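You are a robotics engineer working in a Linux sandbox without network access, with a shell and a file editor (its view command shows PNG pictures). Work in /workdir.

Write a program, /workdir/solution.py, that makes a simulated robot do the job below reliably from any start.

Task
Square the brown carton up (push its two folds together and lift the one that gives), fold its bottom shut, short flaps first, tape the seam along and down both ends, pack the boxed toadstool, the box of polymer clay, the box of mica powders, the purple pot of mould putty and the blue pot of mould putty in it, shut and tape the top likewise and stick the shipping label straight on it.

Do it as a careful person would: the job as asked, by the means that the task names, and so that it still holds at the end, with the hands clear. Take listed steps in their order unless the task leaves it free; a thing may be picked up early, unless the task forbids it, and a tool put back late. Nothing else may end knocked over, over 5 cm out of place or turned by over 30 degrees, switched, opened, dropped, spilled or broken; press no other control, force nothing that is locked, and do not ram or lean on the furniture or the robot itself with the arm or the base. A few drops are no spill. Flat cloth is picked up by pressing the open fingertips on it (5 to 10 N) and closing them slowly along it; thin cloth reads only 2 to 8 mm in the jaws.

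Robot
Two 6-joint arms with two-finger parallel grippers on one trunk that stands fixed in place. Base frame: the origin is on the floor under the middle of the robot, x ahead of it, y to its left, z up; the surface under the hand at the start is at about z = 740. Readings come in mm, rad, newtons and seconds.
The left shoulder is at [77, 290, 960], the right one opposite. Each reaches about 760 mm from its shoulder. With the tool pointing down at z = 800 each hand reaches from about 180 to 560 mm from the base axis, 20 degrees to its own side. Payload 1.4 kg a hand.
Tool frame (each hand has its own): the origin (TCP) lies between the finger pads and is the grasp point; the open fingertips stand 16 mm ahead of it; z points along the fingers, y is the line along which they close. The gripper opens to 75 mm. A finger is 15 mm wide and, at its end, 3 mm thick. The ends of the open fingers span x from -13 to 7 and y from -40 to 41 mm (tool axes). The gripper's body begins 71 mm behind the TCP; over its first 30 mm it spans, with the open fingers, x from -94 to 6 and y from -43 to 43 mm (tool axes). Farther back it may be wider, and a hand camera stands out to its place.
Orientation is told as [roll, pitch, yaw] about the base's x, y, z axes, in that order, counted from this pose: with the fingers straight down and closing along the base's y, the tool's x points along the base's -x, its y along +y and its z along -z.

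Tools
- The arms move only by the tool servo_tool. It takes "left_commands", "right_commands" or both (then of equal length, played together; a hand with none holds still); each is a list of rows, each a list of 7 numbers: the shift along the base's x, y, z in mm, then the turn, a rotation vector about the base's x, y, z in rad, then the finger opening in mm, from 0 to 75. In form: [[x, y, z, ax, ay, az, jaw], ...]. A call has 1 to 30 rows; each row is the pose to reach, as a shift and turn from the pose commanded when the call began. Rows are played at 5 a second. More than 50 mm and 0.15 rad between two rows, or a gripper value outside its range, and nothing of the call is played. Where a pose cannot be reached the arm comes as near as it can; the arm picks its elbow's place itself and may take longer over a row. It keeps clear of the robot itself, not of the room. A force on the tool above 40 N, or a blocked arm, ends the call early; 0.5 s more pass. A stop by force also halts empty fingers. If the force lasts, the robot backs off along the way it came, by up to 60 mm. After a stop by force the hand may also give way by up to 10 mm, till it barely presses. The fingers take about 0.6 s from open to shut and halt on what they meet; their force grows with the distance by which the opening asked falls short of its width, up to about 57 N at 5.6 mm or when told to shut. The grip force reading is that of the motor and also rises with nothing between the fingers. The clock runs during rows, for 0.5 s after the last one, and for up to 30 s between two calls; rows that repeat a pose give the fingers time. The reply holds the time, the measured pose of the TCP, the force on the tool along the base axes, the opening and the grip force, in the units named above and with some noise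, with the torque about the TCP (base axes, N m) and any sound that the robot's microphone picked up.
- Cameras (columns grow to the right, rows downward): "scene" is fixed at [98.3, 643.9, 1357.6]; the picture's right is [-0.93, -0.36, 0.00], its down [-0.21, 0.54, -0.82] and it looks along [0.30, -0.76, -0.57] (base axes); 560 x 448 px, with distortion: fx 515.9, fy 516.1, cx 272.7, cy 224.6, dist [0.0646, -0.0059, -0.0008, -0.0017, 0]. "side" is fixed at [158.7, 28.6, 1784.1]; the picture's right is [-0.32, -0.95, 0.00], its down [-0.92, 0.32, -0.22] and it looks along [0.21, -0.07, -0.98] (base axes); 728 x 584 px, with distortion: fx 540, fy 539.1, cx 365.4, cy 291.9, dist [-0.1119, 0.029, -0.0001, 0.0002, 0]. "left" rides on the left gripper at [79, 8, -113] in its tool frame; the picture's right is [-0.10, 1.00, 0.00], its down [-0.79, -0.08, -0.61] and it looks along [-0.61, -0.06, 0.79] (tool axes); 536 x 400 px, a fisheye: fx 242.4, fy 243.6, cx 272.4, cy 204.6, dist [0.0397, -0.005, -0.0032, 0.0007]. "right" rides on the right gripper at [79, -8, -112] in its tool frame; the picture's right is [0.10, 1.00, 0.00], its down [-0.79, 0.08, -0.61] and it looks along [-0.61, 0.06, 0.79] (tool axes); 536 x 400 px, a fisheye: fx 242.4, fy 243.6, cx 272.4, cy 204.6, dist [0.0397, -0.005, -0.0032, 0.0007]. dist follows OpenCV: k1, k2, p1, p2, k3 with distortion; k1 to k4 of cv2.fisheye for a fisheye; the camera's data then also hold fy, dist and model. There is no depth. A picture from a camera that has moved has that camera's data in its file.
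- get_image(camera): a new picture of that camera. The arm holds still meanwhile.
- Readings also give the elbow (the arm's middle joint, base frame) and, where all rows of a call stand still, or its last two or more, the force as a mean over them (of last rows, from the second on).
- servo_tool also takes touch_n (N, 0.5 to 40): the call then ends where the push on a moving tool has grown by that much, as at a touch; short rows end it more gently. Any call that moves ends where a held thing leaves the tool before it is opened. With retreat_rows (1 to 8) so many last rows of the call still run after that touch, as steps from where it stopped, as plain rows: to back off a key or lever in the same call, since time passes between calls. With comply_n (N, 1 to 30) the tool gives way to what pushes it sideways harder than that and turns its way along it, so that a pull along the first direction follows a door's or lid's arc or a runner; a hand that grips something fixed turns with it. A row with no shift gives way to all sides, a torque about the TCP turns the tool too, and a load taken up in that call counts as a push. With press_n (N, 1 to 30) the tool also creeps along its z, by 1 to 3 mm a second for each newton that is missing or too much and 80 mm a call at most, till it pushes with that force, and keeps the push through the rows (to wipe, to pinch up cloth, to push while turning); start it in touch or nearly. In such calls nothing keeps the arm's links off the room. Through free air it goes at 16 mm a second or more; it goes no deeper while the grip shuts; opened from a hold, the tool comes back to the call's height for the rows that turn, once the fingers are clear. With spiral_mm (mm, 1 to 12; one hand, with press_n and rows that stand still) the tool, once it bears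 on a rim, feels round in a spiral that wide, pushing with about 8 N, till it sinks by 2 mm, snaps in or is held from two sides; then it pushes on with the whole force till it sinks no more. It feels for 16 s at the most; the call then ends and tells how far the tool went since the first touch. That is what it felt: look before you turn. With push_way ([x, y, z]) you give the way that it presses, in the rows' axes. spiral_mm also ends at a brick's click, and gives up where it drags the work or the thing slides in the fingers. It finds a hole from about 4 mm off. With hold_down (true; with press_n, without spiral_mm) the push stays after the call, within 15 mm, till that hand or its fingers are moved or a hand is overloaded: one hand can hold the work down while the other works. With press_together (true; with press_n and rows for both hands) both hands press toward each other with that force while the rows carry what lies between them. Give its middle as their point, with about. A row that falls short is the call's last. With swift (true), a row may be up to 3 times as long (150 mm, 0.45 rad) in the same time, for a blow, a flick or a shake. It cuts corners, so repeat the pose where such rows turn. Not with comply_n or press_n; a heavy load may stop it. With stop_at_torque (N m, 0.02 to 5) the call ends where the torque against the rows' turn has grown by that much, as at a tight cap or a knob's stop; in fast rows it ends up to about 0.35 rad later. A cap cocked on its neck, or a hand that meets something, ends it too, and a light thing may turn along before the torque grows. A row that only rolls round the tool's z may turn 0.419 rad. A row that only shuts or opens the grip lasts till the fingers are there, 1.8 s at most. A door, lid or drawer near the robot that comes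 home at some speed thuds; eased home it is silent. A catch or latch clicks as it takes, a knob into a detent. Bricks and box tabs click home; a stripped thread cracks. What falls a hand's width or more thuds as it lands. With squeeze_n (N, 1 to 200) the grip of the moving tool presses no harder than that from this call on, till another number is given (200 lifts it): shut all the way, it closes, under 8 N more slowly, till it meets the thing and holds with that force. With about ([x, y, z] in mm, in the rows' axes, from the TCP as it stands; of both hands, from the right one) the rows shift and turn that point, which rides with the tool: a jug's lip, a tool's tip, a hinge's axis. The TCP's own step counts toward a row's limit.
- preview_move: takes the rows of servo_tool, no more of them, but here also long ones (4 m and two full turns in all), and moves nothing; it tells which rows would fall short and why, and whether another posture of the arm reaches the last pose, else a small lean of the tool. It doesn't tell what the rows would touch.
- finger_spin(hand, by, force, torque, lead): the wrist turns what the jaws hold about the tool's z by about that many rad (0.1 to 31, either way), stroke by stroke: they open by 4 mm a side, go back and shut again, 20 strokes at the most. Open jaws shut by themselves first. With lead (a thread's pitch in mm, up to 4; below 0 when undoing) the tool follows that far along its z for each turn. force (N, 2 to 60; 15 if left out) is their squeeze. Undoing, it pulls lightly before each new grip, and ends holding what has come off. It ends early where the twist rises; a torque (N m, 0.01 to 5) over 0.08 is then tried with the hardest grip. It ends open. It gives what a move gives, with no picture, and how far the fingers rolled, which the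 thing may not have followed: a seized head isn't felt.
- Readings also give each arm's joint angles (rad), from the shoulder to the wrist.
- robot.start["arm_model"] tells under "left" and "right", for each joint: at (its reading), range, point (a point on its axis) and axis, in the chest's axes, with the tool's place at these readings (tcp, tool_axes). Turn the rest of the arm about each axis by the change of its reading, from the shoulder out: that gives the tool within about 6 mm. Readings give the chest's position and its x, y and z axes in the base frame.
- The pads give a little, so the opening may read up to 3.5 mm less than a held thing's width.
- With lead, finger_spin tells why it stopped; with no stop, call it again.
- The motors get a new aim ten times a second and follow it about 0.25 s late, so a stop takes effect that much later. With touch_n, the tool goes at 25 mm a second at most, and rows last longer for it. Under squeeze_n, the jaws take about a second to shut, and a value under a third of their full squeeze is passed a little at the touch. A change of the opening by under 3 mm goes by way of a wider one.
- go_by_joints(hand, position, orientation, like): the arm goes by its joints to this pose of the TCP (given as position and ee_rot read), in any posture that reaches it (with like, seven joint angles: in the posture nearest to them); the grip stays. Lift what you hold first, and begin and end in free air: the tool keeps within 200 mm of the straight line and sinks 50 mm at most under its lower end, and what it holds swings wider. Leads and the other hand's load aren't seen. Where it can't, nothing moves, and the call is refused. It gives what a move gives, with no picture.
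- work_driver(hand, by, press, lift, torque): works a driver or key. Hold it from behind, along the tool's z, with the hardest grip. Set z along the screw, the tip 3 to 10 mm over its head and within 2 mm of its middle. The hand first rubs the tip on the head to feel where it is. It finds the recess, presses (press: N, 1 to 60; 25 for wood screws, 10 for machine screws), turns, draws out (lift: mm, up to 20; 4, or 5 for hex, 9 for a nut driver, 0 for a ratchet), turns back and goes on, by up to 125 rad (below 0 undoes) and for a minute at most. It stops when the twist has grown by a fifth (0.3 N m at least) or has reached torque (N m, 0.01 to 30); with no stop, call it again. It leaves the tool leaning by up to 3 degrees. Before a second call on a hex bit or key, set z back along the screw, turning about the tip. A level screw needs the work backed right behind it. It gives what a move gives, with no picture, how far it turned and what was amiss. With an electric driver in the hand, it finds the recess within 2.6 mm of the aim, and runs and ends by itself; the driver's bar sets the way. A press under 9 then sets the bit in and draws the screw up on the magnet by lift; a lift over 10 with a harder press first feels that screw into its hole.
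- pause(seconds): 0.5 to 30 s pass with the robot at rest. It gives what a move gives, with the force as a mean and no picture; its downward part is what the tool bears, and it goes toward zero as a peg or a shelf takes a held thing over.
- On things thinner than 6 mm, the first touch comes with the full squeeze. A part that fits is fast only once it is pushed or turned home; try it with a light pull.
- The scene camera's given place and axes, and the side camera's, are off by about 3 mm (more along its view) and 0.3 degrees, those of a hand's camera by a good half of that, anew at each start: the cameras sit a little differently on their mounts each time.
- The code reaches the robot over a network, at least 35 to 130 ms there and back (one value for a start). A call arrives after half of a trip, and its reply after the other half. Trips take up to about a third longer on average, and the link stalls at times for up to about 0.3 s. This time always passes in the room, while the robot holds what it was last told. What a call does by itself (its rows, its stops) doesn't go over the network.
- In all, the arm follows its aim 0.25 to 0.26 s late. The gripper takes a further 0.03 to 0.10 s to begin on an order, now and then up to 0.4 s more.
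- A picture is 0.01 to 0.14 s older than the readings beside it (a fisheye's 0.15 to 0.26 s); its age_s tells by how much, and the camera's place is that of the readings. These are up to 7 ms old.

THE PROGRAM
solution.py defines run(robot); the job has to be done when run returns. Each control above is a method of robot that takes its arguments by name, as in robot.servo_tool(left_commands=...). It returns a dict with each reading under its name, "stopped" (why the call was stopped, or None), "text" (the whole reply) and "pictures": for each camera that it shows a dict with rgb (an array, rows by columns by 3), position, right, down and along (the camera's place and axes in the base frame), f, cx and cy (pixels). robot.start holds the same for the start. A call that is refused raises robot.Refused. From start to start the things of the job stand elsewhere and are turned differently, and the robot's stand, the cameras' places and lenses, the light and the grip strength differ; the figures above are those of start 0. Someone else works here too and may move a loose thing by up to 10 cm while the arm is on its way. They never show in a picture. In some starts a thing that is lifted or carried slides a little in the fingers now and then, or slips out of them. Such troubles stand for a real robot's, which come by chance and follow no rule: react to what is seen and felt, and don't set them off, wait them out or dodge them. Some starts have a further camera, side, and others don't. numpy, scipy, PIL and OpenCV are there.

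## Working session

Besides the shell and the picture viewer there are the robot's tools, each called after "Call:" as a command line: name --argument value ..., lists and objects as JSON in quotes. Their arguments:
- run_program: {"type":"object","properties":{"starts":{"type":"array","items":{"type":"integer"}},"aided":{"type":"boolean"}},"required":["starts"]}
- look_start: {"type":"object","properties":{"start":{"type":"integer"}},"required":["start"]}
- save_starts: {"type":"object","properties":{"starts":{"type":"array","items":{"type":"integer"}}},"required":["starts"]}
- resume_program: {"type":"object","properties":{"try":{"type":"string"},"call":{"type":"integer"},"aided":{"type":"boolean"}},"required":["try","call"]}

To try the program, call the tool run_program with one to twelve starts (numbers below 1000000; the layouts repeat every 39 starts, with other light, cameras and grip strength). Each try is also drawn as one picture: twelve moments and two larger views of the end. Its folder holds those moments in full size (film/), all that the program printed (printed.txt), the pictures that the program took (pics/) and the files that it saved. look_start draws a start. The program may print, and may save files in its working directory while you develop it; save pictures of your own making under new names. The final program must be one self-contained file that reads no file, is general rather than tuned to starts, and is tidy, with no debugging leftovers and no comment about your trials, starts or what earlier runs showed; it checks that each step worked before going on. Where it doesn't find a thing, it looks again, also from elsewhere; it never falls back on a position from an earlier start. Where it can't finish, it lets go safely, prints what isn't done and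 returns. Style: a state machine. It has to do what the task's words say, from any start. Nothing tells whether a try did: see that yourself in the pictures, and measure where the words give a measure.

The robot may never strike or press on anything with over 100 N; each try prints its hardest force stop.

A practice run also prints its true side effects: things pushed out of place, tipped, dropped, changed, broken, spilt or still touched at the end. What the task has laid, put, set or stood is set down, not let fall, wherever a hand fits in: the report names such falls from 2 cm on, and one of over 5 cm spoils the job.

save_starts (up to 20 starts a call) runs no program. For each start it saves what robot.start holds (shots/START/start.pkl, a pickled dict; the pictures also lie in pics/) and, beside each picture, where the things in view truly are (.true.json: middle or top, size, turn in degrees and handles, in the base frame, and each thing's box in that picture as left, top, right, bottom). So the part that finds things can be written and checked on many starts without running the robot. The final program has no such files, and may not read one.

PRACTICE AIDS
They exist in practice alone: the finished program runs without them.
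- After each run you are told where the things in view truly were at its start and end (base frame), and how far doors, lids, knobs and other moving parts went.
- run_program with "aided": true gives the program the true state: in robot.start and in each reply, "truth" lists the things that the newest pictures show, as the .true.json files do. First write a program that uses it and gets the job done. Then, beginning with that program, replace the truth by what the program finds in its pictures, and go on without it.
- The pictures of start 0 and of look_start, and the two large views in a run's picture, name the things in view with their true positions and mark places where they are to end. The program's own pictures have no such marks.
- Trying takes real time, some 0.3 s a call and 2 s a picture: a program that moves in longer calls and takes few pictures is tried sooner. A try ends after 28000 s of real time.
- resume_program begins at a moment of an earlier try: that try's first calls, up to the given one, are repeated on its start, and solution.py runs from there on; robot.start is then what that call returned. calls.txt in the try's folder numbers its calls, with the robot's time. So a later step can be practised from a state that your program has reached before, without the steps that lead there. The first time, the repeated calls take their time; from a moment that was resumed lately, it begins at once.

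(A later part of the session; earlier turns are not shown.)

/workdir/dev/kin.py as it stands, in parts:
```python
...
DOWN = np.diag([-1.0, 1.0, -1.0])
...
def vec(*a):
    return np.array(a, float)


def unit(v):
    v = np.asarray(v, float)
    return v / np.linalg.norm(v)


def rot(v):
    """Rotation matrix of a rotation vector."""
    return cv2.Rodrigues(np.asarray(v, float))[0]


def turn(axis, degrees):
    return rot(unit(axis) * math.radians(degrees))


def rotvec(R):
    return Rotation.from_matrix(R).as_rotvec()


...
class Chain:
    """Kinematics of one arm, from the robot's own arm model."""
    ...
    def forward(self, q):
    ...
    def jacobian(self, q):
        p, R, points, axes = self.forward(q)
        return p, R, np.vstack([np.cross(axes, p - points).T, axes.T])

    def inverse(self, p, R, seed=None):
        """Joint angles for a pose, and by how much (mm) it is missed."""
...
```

View /workdir/pics/a.png

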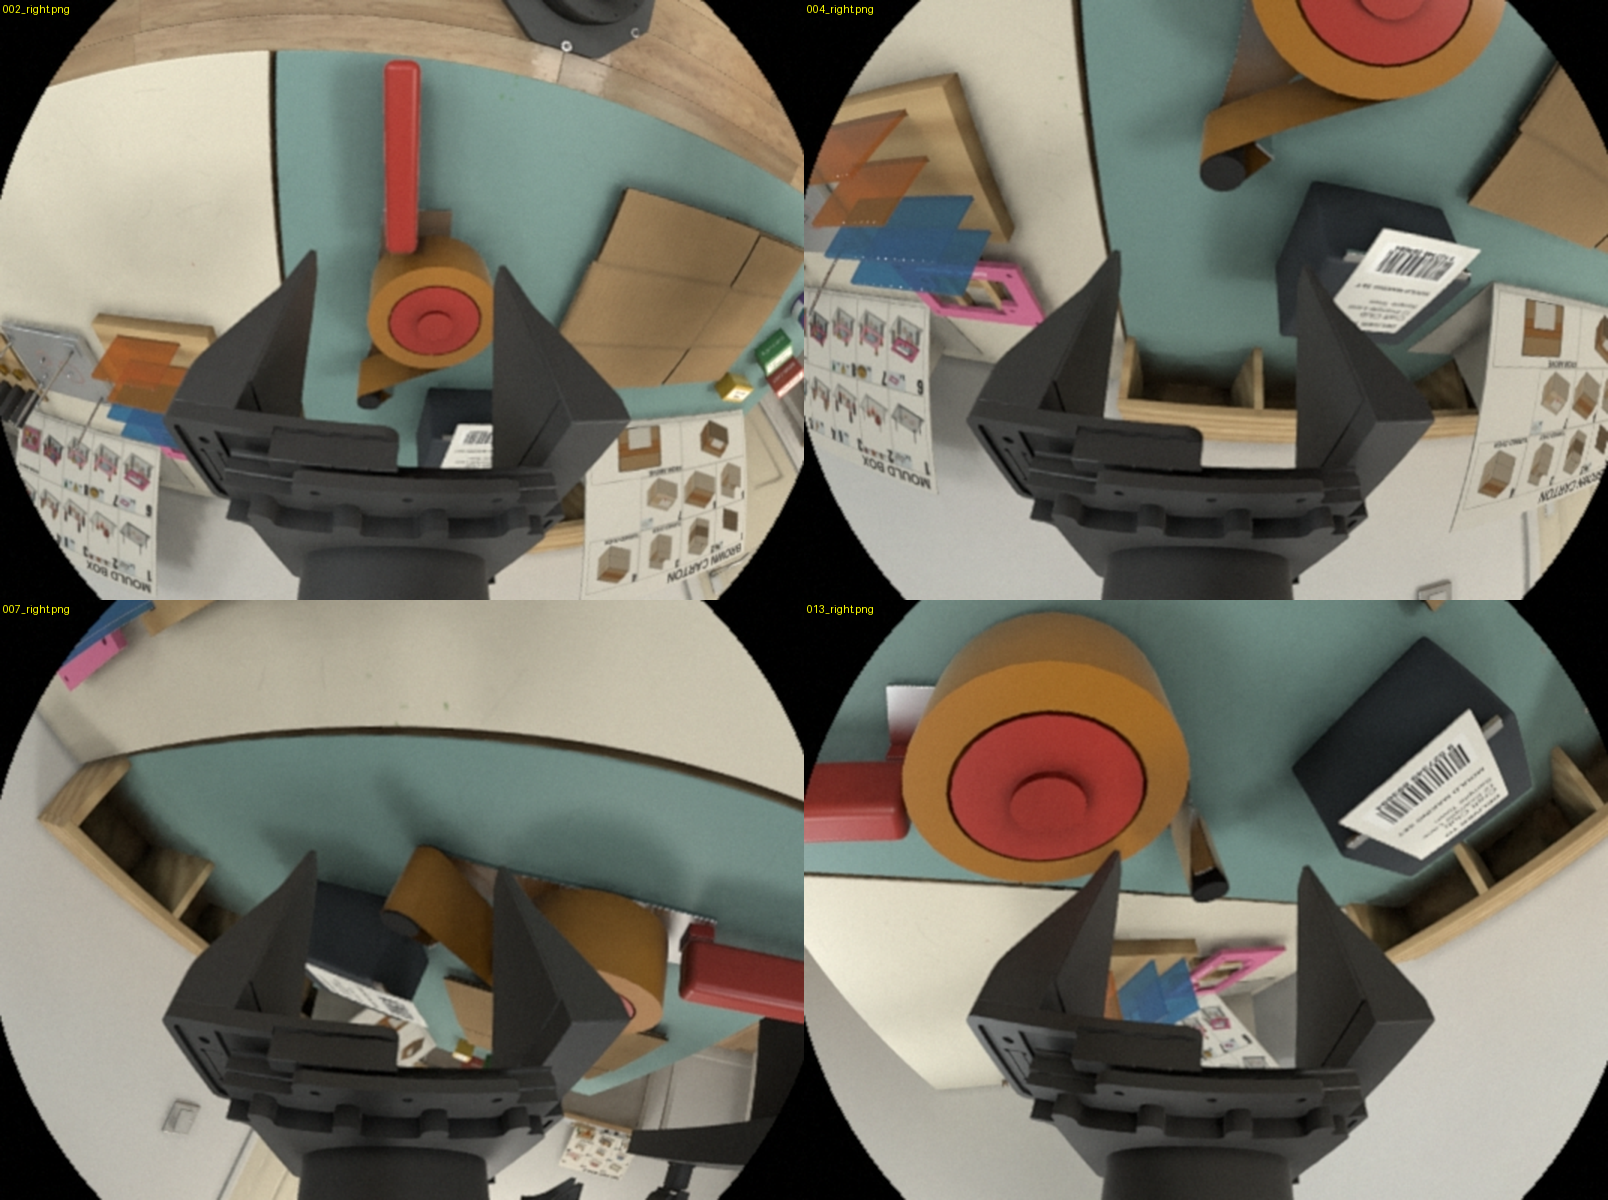

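View /workdir/pics/b.png

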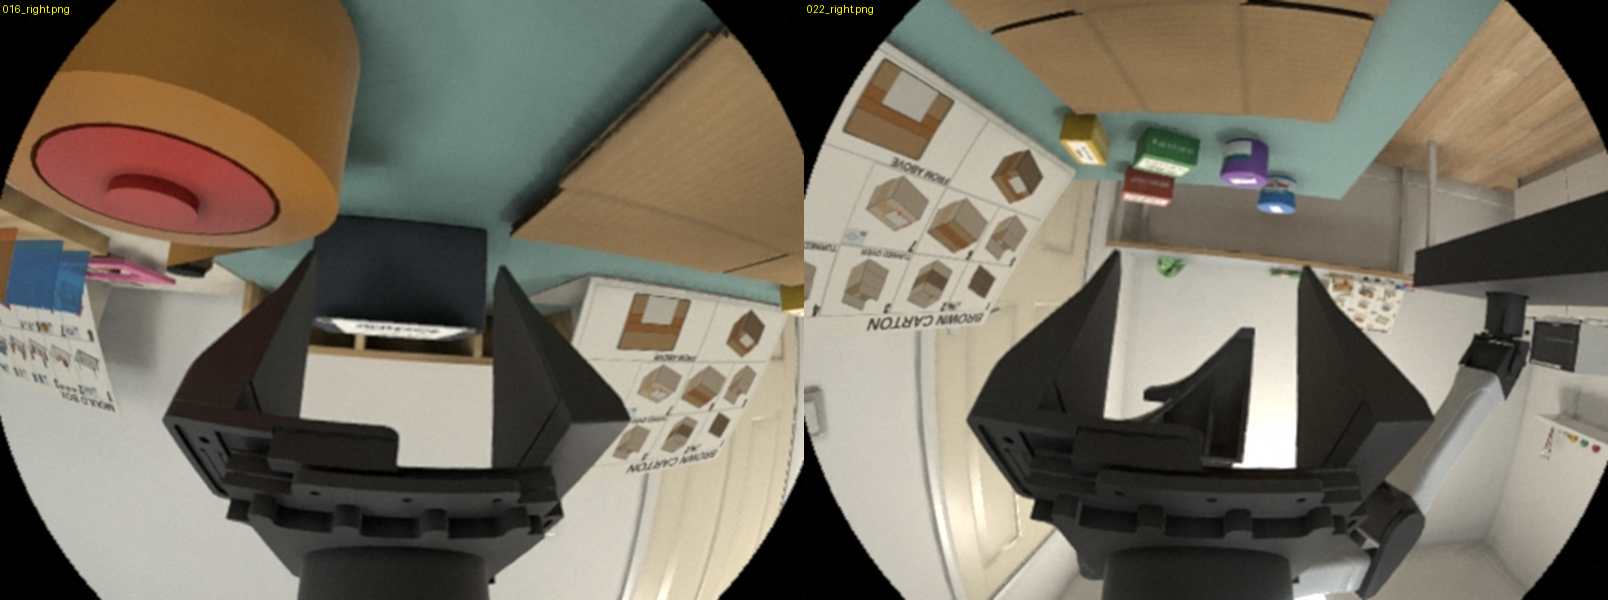

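```bash
cd /workdir; cat > dev/e2.py <<'E'
import time, pickle
def run(robot):
    S=robot.start
    ch={s:Chain(S,s) for s in ('left','right')}
    cmd={s:[np.array(S[s+'_position']),Rotation.from_euler('xyz',S[s+'_ee_rot']).as_matrix()@DOWN] for s in ch}
    log=[]
    def go(T,jaw=75):
        n=2;dw={}
        for s,(p,R) in T.items():
            p0,R0=cmd[s]; d=p-p0; w=rotvec(R@R0.T); dw[s]=(d,w)
            n=max(n,int(math.ceil(max(np.linalg.norm(d)/25,np.linalg.norm(w)/0.11))))
            cmd[s]=[p,R]
        r=robot.servo_tool(**{s+'_commands':[list(d*(i+1)/n)+list(w*(i+1)/n)+[jaw] for i in range(n)] for s,(d,w) in dw.items()})
        r2=robot.pause(seconds=0.5); r3=robot.pause(seconds=1.5)
        pics={s:robot.get_image(camera=s) for s in T}
        log.append(dict(cmd={s:list(cmd[s]) for s in cmd},r=[r,r2,r3],pics=pics))
    rng=np.random.default_rng(0)
    go({'left':(vec(330,330,960),DOWN),'right':(vec(330,-330,960),DOWN)})
    for k in range(30):
        T={}
        for s,sg in (('left',1),('right',-1)):
            while True:
                p=vec(rng.uniform(300,580),sg*rng.uniform(130,330),rng.uniform(870,1020))
                R=turn(Z,-sg*rng.uniform(-20,100))@turn(Y,-rng.uniform(-10,55))@turn(Z,rng.uniform(-50,50))@DOWN
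                q,e=ch[s].inverse(p,R)
                if e<.1 and (q>ch[s].low+.15).all() and (q<ch[s].high-.15).all() and .7<q[2]<2.5: break
            T[s]=(p,R)
        go(T)
    go({'left':(vec(300,450,960),DOWN),'right':(vec(300,-450,960),DOWN)})
    fixed={c:robot.get_image(camera=c) for c in ('side','scene')}
    pickle.dump(dict(start=S,log=log,fixed=fixed),open('log.pkl','wb'))
E
cat dev/kin.py dev/e2.py > solution.py
```

```text
(no output)
```

Call:
run_program --starts '[1,11]' --aided true

```text
start 1: the program ran to its end; ended at 205 s after 162 calls; force stops 0; side effects: none; picture: runs/003_start1/film.png
truly, at the start (base frame, mm): brown carton middle [505.0, 35.0, 742.0], turned -90.0 degrees; boxed toadstool middle [611.0, 346.0, 761.0], turned 155.0 degrees; brown carton inside top [460.0, 35.0, 818.0], turned -90.0 degrees; box of polymer clay middle [553.0, 222.0, 757.0], turned -32.0 degrees; box of mica powders middle [638.0, 186.0, 756.0], turned -100.0 degrees; pot of mould putty middle [460.0, 227.0, 761.0], turned 107.0 degrees; pot of mould putty middle [417.0, 336.0, 761.0], turned 16.0 degrees; shipping label middle [675.0, -285.0, 815.0], turned -90.0 degrees; brown carton left bottom flap middle [420.0, 65.0, 748.0], turned to 0.0 degrees (shut 90.0, open 0.0); red tape gun middle [469.0, -378.0, 769.0], turned 6.0 degrees; brown carton front bottom flap middle [416.0, 35.0, 742.0], turned to 0.0 degrees (shut 90.0, open 0.0); brown carton left wall middle [505.0, 65.0, 748.0], turned to 2.0 degrees (shut 90.0, open 0.0); brown carton left top flap middle [590.0, 65.0, 748.0], turned to 0.0 degrees (shut 90.0, open 0.0); brown carton right bottom flap middle [420.0, -145.0, 744.0], turned to -0.0 degrees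 (shut 90.0, open 0.0); brown carton front top flap middle [594.0, 35.0, 742.0], turned to 0.0 degrees (shut 90.0, open 0.0); brown carton back bottom flap middle [416.0, -115.0, 751.0], turned to 0.0 degrees (shut 90.0, open 0.0)
truly, at the end (base frame, mm): brown carton middle [505.0, 35.0, 742.0], turned -90.0 degrees; boxed toadstool middle [611.0, 346.0, 761.0], turned 155.0 degrees; brown carton inside top [460.0, 35.0, 818.0], turned -90.0 degrees; box of polymer clay middle [553.0, 222.0, 757.0], turned -32.0 degrees; box of mica powders middle [638.0, 186.0, 756.0], turned -100.0 degrees; pot of mould putty middle [460.0, 227.0, 761.0], turned 107.0 degrees; pot of mould putty middle [417.0, 336.0, 761.0], turned 16.0 degrees; shipping label middle [675.0, -285.0, 815.0], turned -90.0 degrees; red tape gun middle [469.0, -378.0, 769.0], turned 6.0 degrees; brown carton right bottom flap middle [420.0, -145.0, 744.0], turned to -0.0 degrees (shut 90.0, open 0.0); short wall middle [595.0, -675.0, 785.0], turned -90.0 degrees; brown carton back bottom flap middle [416.0, -115.0, 751.0], turned to 0.0 degrees (shut 90.0, open 0.0); short wall middle [637.0, -675.0, 785.0], turned -90.0 degrees; brown carton back wall middle [505.0, -115.0, 751.0], turned to 178.0 degrees (shut 90.0, open 0.0)
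truly, parts that move: brown carton left bottom flap turns from 90 (shut) to 0 (open) degrees: 0 at the start, 0 to 0 on the way, 0 at the end; brown carton front bottom flap turns from 90 (shut) to 0 (open) degrees: 0 at the start, 0 to 0 on the way, 0 at the end; brown carton left wall turns from 90 (shut) to 0 (open) degrees: 2 at the start, 2 to 2 on the way, 2 at the end; brown carton left top flap turns from 90 (shut) to 0 (open) degrees: 0 at the start, 0 to 0 on the way, 0 at the end; brown carton right bottom flap turns from 90 (shut) to 0 (open) degrees: -0 at the start, -0 to -0 on the way, -0 at the end; brown carton front top flap turns from 90 (shut) to 0 (open) degrees: 0 at the start, 0 to 0 on the way, 0 at the end; brown carton back bottom flap turns from 90 (shut) to 0 (open) degrees: 0 at the start, 0 to 0 on the way, 0 at the end; brown carton back wall turns from 90 (shut) to 0 (open) degrees: 178 at the start, 178 to 178 on the way, 178 at the end

start 11: the program ran to its end; ended at 200 s after 162 calls; force stops 0; side effects: none; picture: runs/003_start11/film.png
truly, at the start (base frame, mm): brown carton middle [437.0, -100.0, 742.0], turned -87.0 degrees; boxed toadstool middle [449.0, 125.0, 761.0], turned -159.0 degrees; brown carton inside top [392.0, -103.0, 818.0], turned -87.0 degrees; box of polymer clay middle [515.0, 239.0, 757.0], turned 12.0 degrees; box of mica powders middle [568.0, 76.0, 756.0], turned 156.0 degrees; pot of mould putty middle [617.0, 219.0, 761.0], turned 30.0 degrees; pot of mould putty middle [408.0, 239.0, 761.0], turned 136.0 degrees; shipping label middle [735.0, -402.0, 815.0], turned -98.0 degrees; red tape gun middle [439.0, -498.0, 769.0], turned 5.0 degrees; brown carton right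 bottom flap middle [362.0, -285.0, 744.0], turned to -0.0 degrees (shut 90.0, open 0.0); brown carton back bottom flap middle [356.0, -255.0, 751.0], turned to 0.0 degrees (shut 90.0, open 0.0); brown carton right wall middle [447.0, -280.0, 744.0], turned to 2.0 degrees (shut 90.0, open 0.0); brown carton back wall middle [445.0, -250.0, 751.0], turned to 178.0 degrees (shut 90.0, open 0.0); brown carton back top flap middle [534.0, -245.0, 751.0], turned to 0.0 degrees (shut 90.0, open 0.0); short wall middle [595.0, -775.0, 785.0], turned -90.0 degrees; short wall middle [637.0, -775.0, 785.0], turned -90.0 degrees
truly, at the end (base frame, mm): brown carton middle [437.0, -100.0, 742.0], turned -87.0 degrees; boxed toadstool middle [449.0, 125.0, 761.0], turned -159.0 degrees; brown carton inside top [392.0, -103.0, 818.0], turned -87.0 degrees; box of polymer clay middle [515.0, 239.0, 757.0], turned 12.0 degrees; box of mica powders middle [568.0, 76.0, 756.0], turned 156.0 degrees; pot of mould putty middle [617.0, 219.0, 761.0], turned 30.0 degrees; pot of mould putty middle [408.0, 239.0, 761.0], turned 136.0 degrees; shipping label middle [735.0, -402.0, 815.0], turned -98.0 degrees; red tape gun middle [439.0, -498.0, 769.0], turned 5.0 degrees; brown carton back bottom flap middle [356.0, -255.0, 751.0], turned to 0.0 degrees (shut 90.0, open 0.0); brown carton back wall middle [445.0, -250.0, 751.0], turned to 178.0 degrees (shut 90.0, open 0.0); brown carton back top flap middle [534.0, -245.0, 751.0], turned to 0.0 degrees (shut 90.0, open 0.0); brown carton front bottom flap middle [348.0, -105.0, 742.0], turned to 0.0 degrees (shut 90.0, open 0.0); brown carton left bottom flap middle [350.0, -75.0, 748.0], turned to 0.0 degrees (shut 90.0, open 0.0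)
truly, parts that move: brown carton right bottom flap turns from 90 (shut) to 0 (open) degrees: -0 at the start, -0 to -0 on the way, -0 at the end; brown carton back bottom flap turns from 90 (shut) to 0 (open) degrees: 0 at the start, 0 to 0 on the way, 0 at the end; brown carton right wall turns from 90 (shut) to 0 (open) degrees: 2 at the start, 2 to 2 on the way, 2 at the end; brown carton back wall turns from 90 (shut) to 0 (open) degrees: 178 at the start, 178 to 178 on the way, 178 at the end; brown carton back top flap turns from 90 (shut) to 0 (open) degrees: 0 at the start, 0 to 0 on the way, 0 at the end; brown carton front bottom flap turns from 90 (shut) to 0 (open) degrees: 0 at the start, 0 to 0 on the way, 0 at the end; brown carton left bottom flap turns from 90 (shut) to 0 (open) degrees: 0 at the start, 0 to 0 on the way, 0 at the end; brown carton left wall turns from 90 (shut) to 0 (open) degrees: 2 at the start, 2 to 2 on the way, 2 at the end
```

```bash
cd /workdir; ls runs/003_start1; cat > dev/a2.py <<'E'
import sys,pickle; sys.path.insert(0,'dev')
from kin import *
np.set_printoptions(precision=1,suppress=True,linewidth=200)
for run in ['003_start1','003_start11']:
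  D=pickle.load(open(f'runs/{run}/log.pkl','rb'))
  for s in ('left','right'):
    ch=Chain(D['start'],s); E=[];T=[];Q=[];SG=[];E0=[];E1=[]
    qp=ch.q0
    for L in D['log'][:-1]:
        qc,e=ch.inverse(*L['cmd'][s])
        qs=[np.array(r[s+'_joint angles'])[Chain.JOINTS] for r in L['r']]
        r=L['r'][-1]
        J=ch.jacobian(qs[-1])[2]; tau=J.T@np.r_[np.array(r[s+'_contact_force'])/1000,r[s+'_ft_torque']]
        if len(E)<8 and run=='003_start1' and s=='left': print(np.sign(qc-qp),(qc-qs[0])*1000,(qc-qs[2])*1000,tau*10)
        E.append(qc-qs[2]);E0.append(qc-qs[0]);E1.append(qc-qs[1]);T.append(tau);Q.append(qs[2]);SG.append(np.sign(qc-qp)*(abs(qc-qp)>.2)); qp=qc
    E,T,Q,SG,E0,E1=map(np.array,(E,T,Q,SG,E0,E1))
    print(run,s,'creep',abs(E0-E).mean(0)*1000,abs(E1-E).mean(0)*1000)
    for j in range(6):
        A=np.c_[E[:,j],np.ones(len(E))]; c,res,_,_=np.linalg.lstsq(A,T[:,j],rcond=None)
        print(j,'tau=%.1f e + %.2f  sd %.2f'%(c[0],c[1],np.std(A@c-T[:,j])),' e+ %.0f sd %.0f, e- %.0f sd %.0f'%tuple(1000*x for g in (1,-1) for x in (np.median(E[SG[:,j]==g,j]),np.std(E[SG[:,j]==g,j]))))
print(D['log'][3]['pics']['left']['truth'][:3], D['log'][3]['pics']['left']['taken'])
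print([t['name'] for t in D['log'][3]['r'][0]['truth']])
E
python3 dev/a2.py
```

```text
calls.txt
film
film.png
log.pkl
pics
printed.txt
solution.py
[-1.  1. -1.  1.  1. -1.] [ -2.5   6.3 -17.1   8.4  -5.3  -6.5] [ -2.5   6.3 -17.1   8.4  -5.3  -6.5] [ 1.   3.9  8.8  3.8 -0.8  0.5]
[ 1.  1.  1. -1.  1.  1.] [  2.4  10.2   7.1 -10.4   8.1   5.9] [ 2.4 10.2  7.1 -8.4  8.1  4.9] [ -2.7 -10.5  -9.4  -3.3   1.3   0.1]
[-1. -1.  1.  1. -1. -1.] [-4.1 -7.2  1.1 19.7 -7.8 -8.9] [-4.1 -7.2  1.1 19.7 -7.8 -6.9] [ 4.   2.8 -2.2 -3.6 -1.9  1.5]
[-1.  1. -1.  1. -1. -1.] [ -5.7   7.7  -9.4   7.5  -9.5 -11.1] [ -5.7   7.7  -9.4   7.5  -9.5 -11.1] [ 3.6  4.2 15.7 11.7 -1.2  2. ]
[ 1. -1.  1. -1.  1. -1.] [  5.1 -10.7  15.2 -11.3  11.6  -6.7] [  5.1 -10.7  14.2 -11.3  11.6  -6.7] [ -3.   -2.8 -11.1  -7.1   1.7  -1.1]
[ 1.  1. -1.  1. -1.  1.] [ 3.2 10.1 -9.   3.  -8.2  8.9] [ 3.2 10.1 -9.   3.  -8.2  8.9] [-2.8  8.  19.5 13.   2.  -0.5]
[-1. -1.  1. -1. -1.  1.] [ -2.7  -9.4   8.   -7.7 -10.3   9.1] [ -2.7  -9.4   7.   -7.7 -12.3   9.1] [ -0.4  -4.5 -14.3  -9.4  -0.1  -0.2]
[ 1.  1. -1.  1.  1. -1.] [  5.7  21.1 -25.5  16.4   6.7  -1.7] [  5.7  21.1 -25.5  16.4   6.7  -1.7] [ 2.4 12.6 23.4 18.1 -0.2  0.9]
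003_start1 left creep [0.4 0.5 1.2 1.1 0.5 0.7] [0.2 0.2 0.2 0.2 0.1 0.1]
0 tau=-55.0 e + 0.13  sd 0.42  e+ 3 sd 2, e- -3 sd 2
1 tau=30.2 e + 0.06  sd 0.57  e+ 10 sd 4, e- -11 sd 4
2 tau=-127.2 e + -0.07  sd 0.72  e+ 7 sd 3, e- -10 sd 6
3 tau=52.5 e + 0.06  sd 0.94  e+ 7 sd 5, e- -6 sd 5
4 tau=1.4 e + -0.01  sd 0.15  e+ 9 sd 3, e- -9 sd 2
5 tau=-2.7 e + 0.02  sd 0.12  e+ 8 sd 3, e- -7 sd 4
003_start1 right creep [0.4 0.5 1.4 0.6 0.2 0.3] [0.  0.1 0.8 0.1 0.1 0.2]
0 tau=-51.9 e + 0.09  sd 0.35  e+ 5 sd 3, e- -4 sd 2
1 tau=41.0 e + 0.29  sd 0.46  e+ 12 sd 5, e- -8 sd 5
2 tau=-121.1 e + -0.11  sd 0.79  e+ 4 sd 5, e- -14 sd 6
3 tau=19.0 e + 0.30  sd 1.09  e+ 7 sd 3, e- -6 sd 10
4 tau=5.2 e + -0.00  sd 0.14  e+ 7 sd 2, e- -8 sd 5
5 tau=-10.3 e + 0.03  sd 0.11  e+ 9 sd 3, e- -5 sd 3
003_start11 left creep [0.4 0.5 1.4 0.3 0.6 0.5] [0.1 0.  0.6 0.1 0.  0. ]
0 tau=-67.8 e + 0.08  sd 0.43  e+ 5 sd 3, e- -6 sd 1
1 tau=24.1 e + 0.01  sd 0.49  e+ 15 sd 3, e- -8 sd 3
2 tau=-121.3 e + -0.22  sd 0.59  e+ 7 sd 4, e- -14 sd 5
3 tau=51.6 e + 0.08  sd 0.92  e+ 10 sd 5, e- -8 sd 3
4 tau=7.1 e + 0.00  sd 0.17  e+ 7 sd 2, e- -9 sd 3
5 tau=-4.1 e + 0.00  sd 0.13  e+ 6 sd 3, e- -8 sd 3
003_start11 right creep [0.5 0.6 1.9 0.6 0.5 0.5] [0.2 0.2 0.7 0.  0.  0. ]
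0 tau=-54.5 e + 0.02  sd 0.35  e+ 4 sd 2, e- -4 sd 1
1 tau=31.4 e + 0.09  sd 0.41  e+ 15 sd 6, e- -9 sd 4
2 tau=-81.3 e + -0.25  sd 0.80  e+ 8 sd 5, e- -15 sd 12
3 tau=37.3 e + 0.07  sd 0.98  e+ 10 sd 9, e- -9 sd 7
4 tau=3.5 e + 0.01  sd 0.17  e+ 9 sd 2, e- -6 sd 3
5 tau=-6.6 e + 0.01  sd 0.12  e+ 8 sd 3, e- -7 sd 3
[{'name': 'brown carton', 'centre': [437.0, -100.0, 742.0], 'size': [210.0, 101.0, 4.0], 'yaw': -87.0, 'tilt': 0, 'foot_top_z': [740.0, 743.0]}, {'name': 'boxed toadstool', 'centre': [449.0, 125.0, 761.0], 'size': [72.0, 52.0, 42.0], 'yaw': -159.0, 'tilt': 0, 'foot_top_z': [740.0, 782.0]}, {'name': 'brown carton inside', 'top': [392.0, -103.0, 818.0], 'size': [198.0, 138.0], 'yaw': -87.0}] 
['brown carton', 'boxed toadstool', 'brown carton inside', 'box of polymer clay', 'box of mica powders', 'pot of mould putty', 'pot of mould putty', 'shipping label', 'brown carton back wall', 'brown carton back top flap', 'brown carton back bottom flap', 'brown carton front top flap', 'brown carton left wall', 'brown carton left top flap', 'brown carton front bottom flap', 'brown carton left bottom flap']
```

```bash
cd /workdir; grep -A24 "GO right \[ 620" runs/002_start1/printed.txt | grep -v -E "^(left|chest)" | cut -c1-400; cat > dev/cam.py <<'E'
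import numpy as np, cv2


class View:
    """One picture with its camera."""

    def __init__(self, picture):
        self.rgb = np.ascontiguousarray(picture["rgb"])
        self.p = np.array(picture["position"], float)
        u, _, vt = np.linalg.svd(np.column_stack([picture[k] for k in ("right", "down", "along")]))
        self.R = u @ vt
        self.f = np.array([picture["f"], picture.get("fy", picture["f"])], float)
        self.c = np.array([picture["cx"], picture["cy"]], float)
        self.dist = np.r_[np.array(picture.get("dist", []), float), np.zeros(5)][:5]
        self.fisheye = picture.get("model") == "fisheye"

    def project(self, points):
        """Pixels of points of the base frame; far outside the picture for what the lens cannot see."""
        c = (np.asarray(points, float) - self.p) @ self.R
        k = self.dist
        if self.fisheye:
            r = np.hypot(c[..., 0], c[..., 1]) + 1e-9
            t = np.arctan2(r, c[..., 2])
            t2 = t * t
            uv = c[..., :2] * (t * (1 + t2 * (k[0] + t2 * (k[1] + t2 * (k[2] + t2 * k[3])))) / r)[..., None]
            bad = t > 1.5
        else:
            depth = np.maximum(c[..., 2], 1e-3)
            x, y = c[..., 0] / depth, c[..., 1] / depth
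            r2 = x * x + y * y
            bad = r2 > 2
            r2 = np.minimum(r2, 2)
            gain = 1 + r2 * (k[0] + r2 * (k[1] + r2 * k[4]))
            uv = np.stack([x * gain + 2 * k[2] * x * y + k[3] * (r2 + 2 * x * x),
                           y * gain + k[2] * (r2 + 2 * y * y) + 2 * k[3] * x * y], -1)
        return np.where(bad[..., None], -1e4, uv * self.f + self.c)

    def rays(self, pixels):
        uv = ((np.asarray(pixels, float) - self.c) / self.f).reshape(-1, 1, 2)
        if self.fisheye:
            xy = cv2.fisheye.undistortPoints(uv, np.eye(3), self.dist[:4])
        else:
            xy = cv2.undistortPoints(uv, np.eye(3), self.dist)
        d = np.c_[xy.reshape(-1, 2), np.ones(len(xy))] @ self.R.T
        return d / np.linalg.norm(d, axis=1, keepdims=True)

    def on_level(self, pixels, z):
        d = self.rays(pixels)
        return self.p + d * ((z - self.p[2]) / d[:, 2:])

    def sample(self, points, image=None):
        uv = self.project(points).astype(np.float32)
        return cv2.remap(self.rgb if image is None else image, uv[..., 0], uv[..., 1], cv2.INTER_LINEAR)
E
cat > dev/a3.py <<'E'
import sys,pickle; sys.path.insert(0,'dev')
from kin import *; from cam import *
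from PIL import Image
D=pickle.load(open('runs/003_start1/log.pkl','rb'))
xs=np.arange(850,250,-2.);ys=np.arange(500,-560,-2.)
G=np.stack(np.broadcast_arrays(xs[:,None],ys[None],748.),-1)
ref=View(D['fixed']['side']['pictures']['side']).sample(G)
ed=cv2.Canny(ref,60,120)>0
ims=[ref,View(D['fixed']['scene']['pictures']['scene']).sample(G)]
for k in range(0,5):
  for s in ('left','right'):
    ims.append(View(D['log'][k]['pics'][s]['pictures'][s]).sample(G))
for i in ims[1:]: i[ed]=(255,0,255)
Image.fromarray(np.vstack([np.hstack(ims[i:i+3]) for i in range(0,12,3)])).save('pics/a.png')
E
python3 dev/a3.py
```

```text
GO right [ 620. -410.  850.] ik (array([-0.19907162,  1.23434298,  0.41308822,  1.13709256,  1.50311961,
       -0.18682428]), 9.666041699304374) real 1.1556594371795654 rows 7
time: 3.7
right_position: [600.5, -411.3, 862.9]
right_ee_rot: [-0.01, -0.331, 0.005]
right_contact_force: [-4.2, 1.1, 0.8]
right_ft_torque: [-0.02, -0.05, 0.05]
right_grip_width: 74.9
right_grip_force: 0.0
right_joint angles: [-0.204, 1.258, 0.0, 0.3, 1.257, 1.513, -0.199]
right_elbow: [326.0, -354.9, 1040.9]
right hand out of reach, approached as far as the arm can: row 7 (row 7: the arm can't take that pose from this posture; short by 20.0 mm and 0.035 rad)
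right joints allow a turn about the tool's z of: [2.269, -1.92]
['stopped', 'text', 'time', 'left_position', 'left_ee_rot', 'left_contact_force', 'left_ft_torque', 'left_grip_width', 'left_grip_force', 'left_joint angles', 'left_elbow', 'right_position', 'right_ee_rot', 'right_contact_force', 'right_ft_torque', 'right_grip_width', 'right_grip_force', 'right_joint angles', 'right_elbow', 'right hand out of reach, approached as far as the arm can', "right joints
fk [ 600.34322919 -411.00302175  862.54488606] [-0.00046018 -0.00041847  0.00119716] err [-19.5  -1.3  12.9] [-0.0094727   0.01804207  0.0016646 ]
```

View /workdir/pics/a.png

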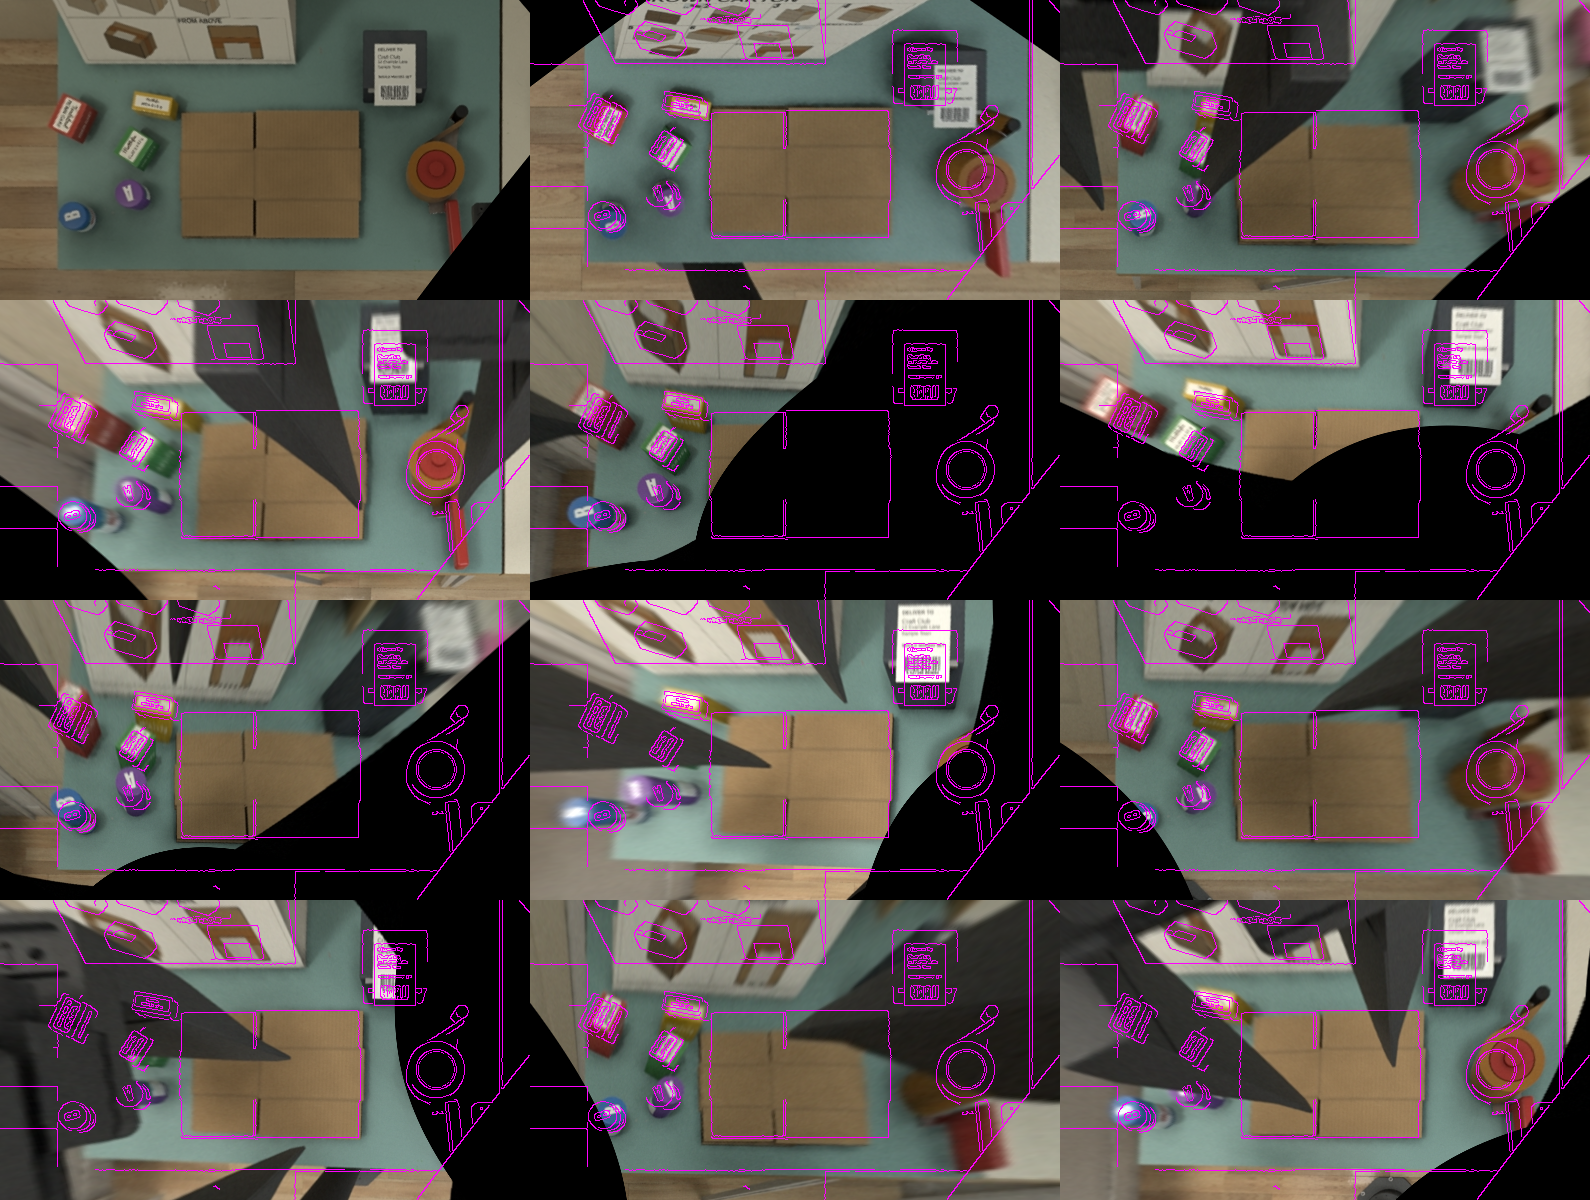

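```bash
cd /workdir; cat > dev/a4.py <<'E'
import sys,pickle,copy; sys.path.insert(0,'dev')
from kin import *; from cam import *
from PIL import Image
from scipy.optimize import least_squares
from scipy.ndimage import map_coordinates
np.set_printoptions(precision=1,suppress=True,linewidth=200)
run=sys.argv[1]
D=pickle.load(open(f'runs/{run}/log.pkl','rb'))
t=[t for t in D['start']['truth'] if t['name']=='brown carton'][0]
c=np.array(t['centre']); c[2]=0; Rz=turn(Z,t['yaw']+90)
def teal(v):
    a=cv2.GaussianBlur(v.rgb.astype(np.float32),(0,0),.7)+4
    v.t=(a[...,1]+a[...,2]-2*a[...,0])/a.sum(-1); v.d=(a[...,1]+a[...,2]-2*a[...,0]); v.l=a.sum(-1)/3
    return v
def seg(a,b,n,step=10):
    k=int(np.linalg.norm(b-a)/step); return [(a+(b-a)*(i+.5)/k,unit(b-a),n) for i in range(k)]
# lines: (a,b,normal towards teal)
L=[]
for a,b,n in [((-123,100,746),(-123,-40,751),-X),((123,100,746),(123,-40,751),X),((-127,-50,753),(-127,-250,750),-X),((127,-50,753),(127,-250,750),X),((-120,103,744),(120,103,744),Y),((-120,-253,748),(120,-253,748),-Y)]:
    L.append((c+Rz@vec(*a),c+Rz@vec(*b),Rz@n))
side=teal(View(D['fixed']['side']['pictures']['side'])); scene=teal(View(D['fixed']['scene']['pictures']['scene']))
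xs=np.arange(100,1000,2.);ys=np.arange(-800,600,2.)
G=np.stack(np.broadcast_arrays(xs[:,None],ys[None],740.),-1)
m=(side.sample(G,side.t)>.08).astype(np.uint8); m=cv2.morphologyEx(m,cv2.MORPH_OPEN,np.ones((7,7)))
n,lab,st,_=cv2.connectedComponentsWithStats(m); k=1+st[1:,4].argmax(); P=G[lab==k]
x0,y0,y1=P[:,0].min(),P[:,1].min(),P[:,1].max(); print('table',x0,y0,y1,P[:,0].max())
L+=[(vec(x0,y0+20,740),vec(x0,y1-20,740),X),(vec(x0+10,y1,740),vec(x0+380,y1,740),-Y),(vec(x0+10,y0,740),vec(x0+500,y0,740),Y)]
S=[(p,d,n,i) for i,l in enumerate(L) for p,d,n in seg(*l)]
P,T,N,I=[np.array(x) for x in zip(*S)]
mid=np.array([(l[0]+l[1])/2 for l in L]); U=((P-mid[I])*T).sum(1)/100
def measure(v,P,rng):
    u=v.project(P); d=v.project(P+T)-u; d/=np.linalg.norm(d,axis=1,keepdims=True)+1e-9
    n=np.c_[-d[:,1],d[:,0]]; n*=np.sign(((v.project(P+N)-u)*n).sum(1))[:,None]
    s=np.arange(-rng-5,rng+5.1,.5); q=u[:,None]+n[:,None]*s[None,:,None]
    tt=map_coordinates(v.t,[q[...,1],q[...,0]],order=1); dd=map_coordinates(v.d,[q[...,1],q[...,0]],order=1)
    g=(dd[:,12:-8]-dd[:,8:-12])*((tt[:,18:-2]>.09)&(tt[:,2:-18]<np.where(I==8,0.,-.08)[:,None]))
    k=g.argmax(1); ok=g.max(1)>12
    w=np.clip(g-.5*g.max(1,keepdims=True),0,None)*(abs(np.arange(g.shape[1])-k[:,None])<6)+1e-9
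    return ok,u+n*((w*s[10:-10]).sum(1)/w.sum(1))[:,None],n
def grav(ch,q):
    p,R,pts,ax=ch.forward(q)
    ms=[(1,1.3,(pts[1]+pts[2])/2),(2,1.0,(pts[2]+pts[3])/2),(3,.45,(pts[3]+pts[4])/2),(4,.4,pts[5]),(5,.6,p+R@vec(-44,0,-100))]
    return np.array([sum(np.cross((c-pts[j])/1000,-9.8*m*Z)@ax[j] for i,m,c in ms if i>=j) for j in range(6)])
V=[]
for a,s in enumerate(('left','right')):
    ch=Chain(D['start'],s)
    for Lg in D['log']:
        v=teal(View(Lg['pics'][s]['pictures'][s])); v.arm=a; v.q=np.array(Lg['r'][-1][s+'_joint angles'])[Chain.JOINTS]
        v.tcp,v.Rt,v.pts,v.ax=ch.forward(v.q); v.p0,v.R0=v.p,v.R; v.g=grav(ch,v.q); v.e=ch.inverse(*Lg['cmd'][s])[0]-v.q
        V.append(v)
def setp(x,mode):
    for v in V:
        y=x[18+v.arm*30:18+v.arm*30+30]
        dq=y[:6]/1000*mode[0]+y[12:18]/1000*v.g*mode[2]+y[18:24]/1000*np.tanh(v.g/.05)*mode[3]+y[24:30]/1000*np.tanh(v.e/.003)*mode[4]
        p=v.p0+v.Rt@y[9:12]*mode[1]; R=v.Rt@rot(y[6:9]/1000*mode[1])@v.Rt.T@v.R0
        for j in range(5,-1,-1):
            r=rot(v.ax[j]*dq[j]); p=r@(p-v.pts[j])+v.pts[j]; R=r@R
        v.p,v.R=p,R
    return P+N*(x[I]+x[9+I]*U)[:,None]
x=np.zeros(78)
for mode,rngs in [((1,0,0,0,0),(30,20,10,5)),((0,1,0,0,0),(0,)),((1,1,0,0,0),(0,4)),((1,0,1,0,0),(0,)),((1,0,0,1,0),(0,)),((1,1,1,0,0),(0,)),((1,1,1,1,1),(0,))]:
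  for rng in rngs:
    if rng:
        PP=setp(x,mode); M=[measure(v,PP,rng) for v in V+[side,scene]]
    def res(x):
        PP=setp(x,mode)
        return np.concatenate([((v.project(PP[ok])-u[ok])*n[ok]).sum(1) for v,(ok,u,n) in zip(V+[side,scene],M)]+[x*.03])
    r=least_squares(res,x,loss='cauchy',f_scale=max(1,rng/6),max_nfev=8); x=r.x
  print(mode,len(r.fun),'mad %.2f'%np.median(abs(r.fun)),x[:9]); 
  for a in (0,1): print('  ',[x[18+a*30+6*i:24+a*30+6*i] for i in range(5) if mode[i]])
E
time python3 dev/a4.py 003_start1;  python3 dev/a4.py 003_start11
```

```text
table 316.0 -498.0 382.0 998.0
(1, 0, 0, 0, 0) 8575 mad 0.85 [-2.3  7.  -5.6  5.   1.5  4.8  5.4 -6.  -4. ]
   [array([ -1.3,  -8.8,  -2.8, -26.5,  -5.8,   8.6])]
   [array([-20. ,  14.7, -25.5,  -1.4, -30.3, -30.1])]
(0, 1, 0, 0, 0) 8575 mad 1.36 [10.6 -8.5  4.7 -7.2  6.8  4.7 -7.2 -9.8 -4.9]
   [array([ -0.5, -19.1, -18.4,   5.4,   0.7,  -4.3])]
   [array([-26.8,  -9.4, -19.3,   2.4,  -7.3,  -4.7])]
(1, 1, 0, 0, 0) 8557 mad 0.55 [-1.6  6.  -4.1  3.4  3.1  4.4  3.8 -9.1 -4.1]
   [array([  5.3,   7.6, -11.9, -29.7,   5.5,  10. ]), array([ 5.3, -7. , -0.7,  3.3,  1.7, -7.2])]
   [array([-17.9,  15.7, -13.6, -11.6, -28.9, 149. ]), array([   0.9,   -6.4, -177.7,   -1.7,  -20.2,   -3.7])]
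(1, 0, 1, 0, 0) 8557 mad 0.99 [ 4.5 -1.7  0.2 -3.4  5.  -0.3  1.8 -9.9  3.5]
   [array([ -0.4, -82.8,   5.5, -28.8,   2.2,  11.9]), array([ 0. ,  5. ,  3.9, 23.5, 40.3,  0. ])]
   [array([ -5.4,  -2.4, -16.1,   0.5, -28.2, -27.2]), array([-0. ,  1.3, -0.3,  7.1,  7. ,  0. ])]
(1, 0, 0, 1, 0) 8557 mad 1.08 [ 3.7  4.6 -0.   2.5  4.5  1.5 -0.2 -9.9 -1.3]
   [array([ -1.4, -65. ,  16.4, -27.4,   2.4,   8.9]), array([-0. , 17.8, 10.9,  2.6,  6.4, -0. ])]
   [array([ -9.6,  -0.2, -15. ,   0.2, -28. , -27.7]), array([-0. ,  2.2,  1.1, -1. ,  1. ,  0. ])]
(1, 1, 1, 0, 0) 8557 mad 1.31 [ 2.4  1.2 -2.2  0.9  4.8  4.5  1.7 -8.8 -3.2]
   [array([ -2.8, -61.6,  20.2, -30. ,  -1.4,  11.1]), array([ 3.4, -6.3, -2.8,  1.8,  1. ,  1.8]), array([ 0. ,  3.2,  0.7, 13.9, 36.7,  0. ])]
   [array([-18.6,   0.3, -15. ,  -0.2, -31.4,  -4.7]), array([  -1.5,   -6.8, -155.2,   -1.7,  -15.7,   -2.2]), array([-0. ,  0.9, -1.4,  7.3,  6.4,  0. ])]
(1, 1, 1, 1, 1) 8557 mad 1.46 [ 2.   0.8 -2.9  0.7  4.2  4.4  2.  -9.3 -3.3]
   [array([ -2.3, -62.5,  19.6, -30.2,  -2.5,  11.4]), array([ 3.9, -6.8, -3.1,  2.1,  1. ,  0.1]), array([ 0. ,  2.6, -2.6, 13.7, 36.1,  0. ]), array([-0. , 16.9, 10.4,  2.3,  3.1, -0. ]), array([-1.6,  1.2, -0. ,  0. ,  0.1, -0.6])]
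   [array([-19. ,   0.3, -15. ,  -0.3, -31.8,  -3.3]), array([  -1.8,   -7. , -153.9,   -2.1,  -14.9,   -1.8]), array([-0. ,  0.7, -1.9,  7.2,  6.4,  0. ]), array([-0. ,  2.2,  1. , -1.1,  1.4,  0. ]), array([-0.6, -0.1,  0.1, -0.1, -0. ,  0. ])]
table 322.0 -596.0 284.0 998.0
(1, 0, 0, 0, 0) 3442 mad 0.88 [ 0.   3.3 -4.9  3.3  2.9  3.5 -4.6 -4.9 -4. ]
   [array([ -13.4,  -57.4,  294.3, -233.2,   24.7,   19.4])]
   [array([ 14.5,   1.1, -12.7,  -0.7,  38.1,   5.5])]
(0, 1, 0, 0, 0) 3442 mad 1.24 [  0.   -4.   11.3  -5.2  12.1  -1.5 -14.8  -9.6  -0.9]
   [array([ -6.2,  89.8, -13.6, -12.3,  -4.1,  49.1])]
   [array([40.3, -6.7, -5.6,  5.5, 13.3, -6.9])]
(1, 1, 0, 0, 0) 3384 mad 0.49 [ 0.   1.  -3.4  1.2  3.3  5.  -6.  -5.3 -5.4]
   [array([ -15.8, -105.2,  335.9, -239.5,   32.5,   33.2]), array([ -1.3,  31.5, -26.2,   5.6, -17.2,   0.9])]
   [array([  9.6,  13.4,  -8.7, -11.1,  37.4,   8.1]), array([-1.4, -0.3, -7.3,  0.6,  0.7, -7.9])]
(1, 0, 1, 0, 0) 3384 mad 0.85 [ 0.   3.4 -4.7  2.7  0.8  3.4 -2.6 -4.6 -3.1]
   [array([ -15.7, -105.1,  336. , -239.5,   32.6,   33.2]), array([ 0. ,  1. ,  0.5,  0. ,  0. , -0. ])]
   [array([10.6, 10.2, -9.4, -8.7, 36.7,  7.6]), array([-0. , -0.2, -0.7,  2.8, -0. , -0. ])]
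(1, 0, 0, 1, 0) 3384 mad 0.89 [  0.    2.4 -32.    1.9   1.8   4.2  -5.2  -4.7  -4.9]
   [array([ 171.7,   48. ,  253.7, -182.1,   56.7,  330.4]), array([  0. ,  10.7, -20.9,  -2.5, -24.3,  -0.2])]
   [array([ 9.7,  1.3, -9. , -4.8, 35.8,  5.8]), array([  0. ,   0.5,  -5.9,   9.1,   2.2, -23.9])]
(1, 1, 1, 0, 0) 3384 mad 0.55 [  0.    0.6 -31.4   1.    3.1   5.2  -6.1  -5.1  -5.9]
   [array([ 171.7,   48. ,  253.8, -182.1,   56.7,  330.3]), array([ -0.3, -13.1,   7. ,   1.2,   0.1,   0.2]), array([-0. , -0.3,  0.6,  0.1, -0.1, -0. ])]
   [array([ 9.6,  2.5, -9.2, -8.4, 37.6,  5. ]), array([-0.7, -0.9, -2.3,  0.6,  1.2, -5.9]), array([-0. ,  0.5,  0.5,  2.9,  0.9, -0. ])]
(1, 1, 1, 1, 1) 3384 mad 0.36 [  0.    0.2 -28.6   0.5   3.2   5.1  -6.8  -4.8  -5. ]
   [array([ 170.5,   48.2,  253.8, -182. ,   57.8,  330.3]), array([ -1.7, -13.4,   6.8,   0.8,   1.5,   0.8]), array([-0. ,  1.6,  0.9,  0.3,  0.1,  0. ]), array([  0. ,  10.9, -20.9,  -2.4, -23.2,  -0.2]), array([ 0.3,  0. , -0.4, -0.1, -0.6,  0.2])]
   [array([  9.7,   4.4,  -8. , -11.6,  37.1,   3.5]), array([-0.5, -1.6, -3.9,  0.7,  1.6, -6.9]), array([-0. ,  0.4,  1.1,  0.4, -1.4, -0. ]), array([  0. ,   2.4,  -4.7,   2.9,   0.5, -23.9]), array([-3.6, -1.1, -0.4, -0.2, -1.7, -1. ])]
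real	1m24.958s
user	1m34.231s
sys	0m0.628s
```

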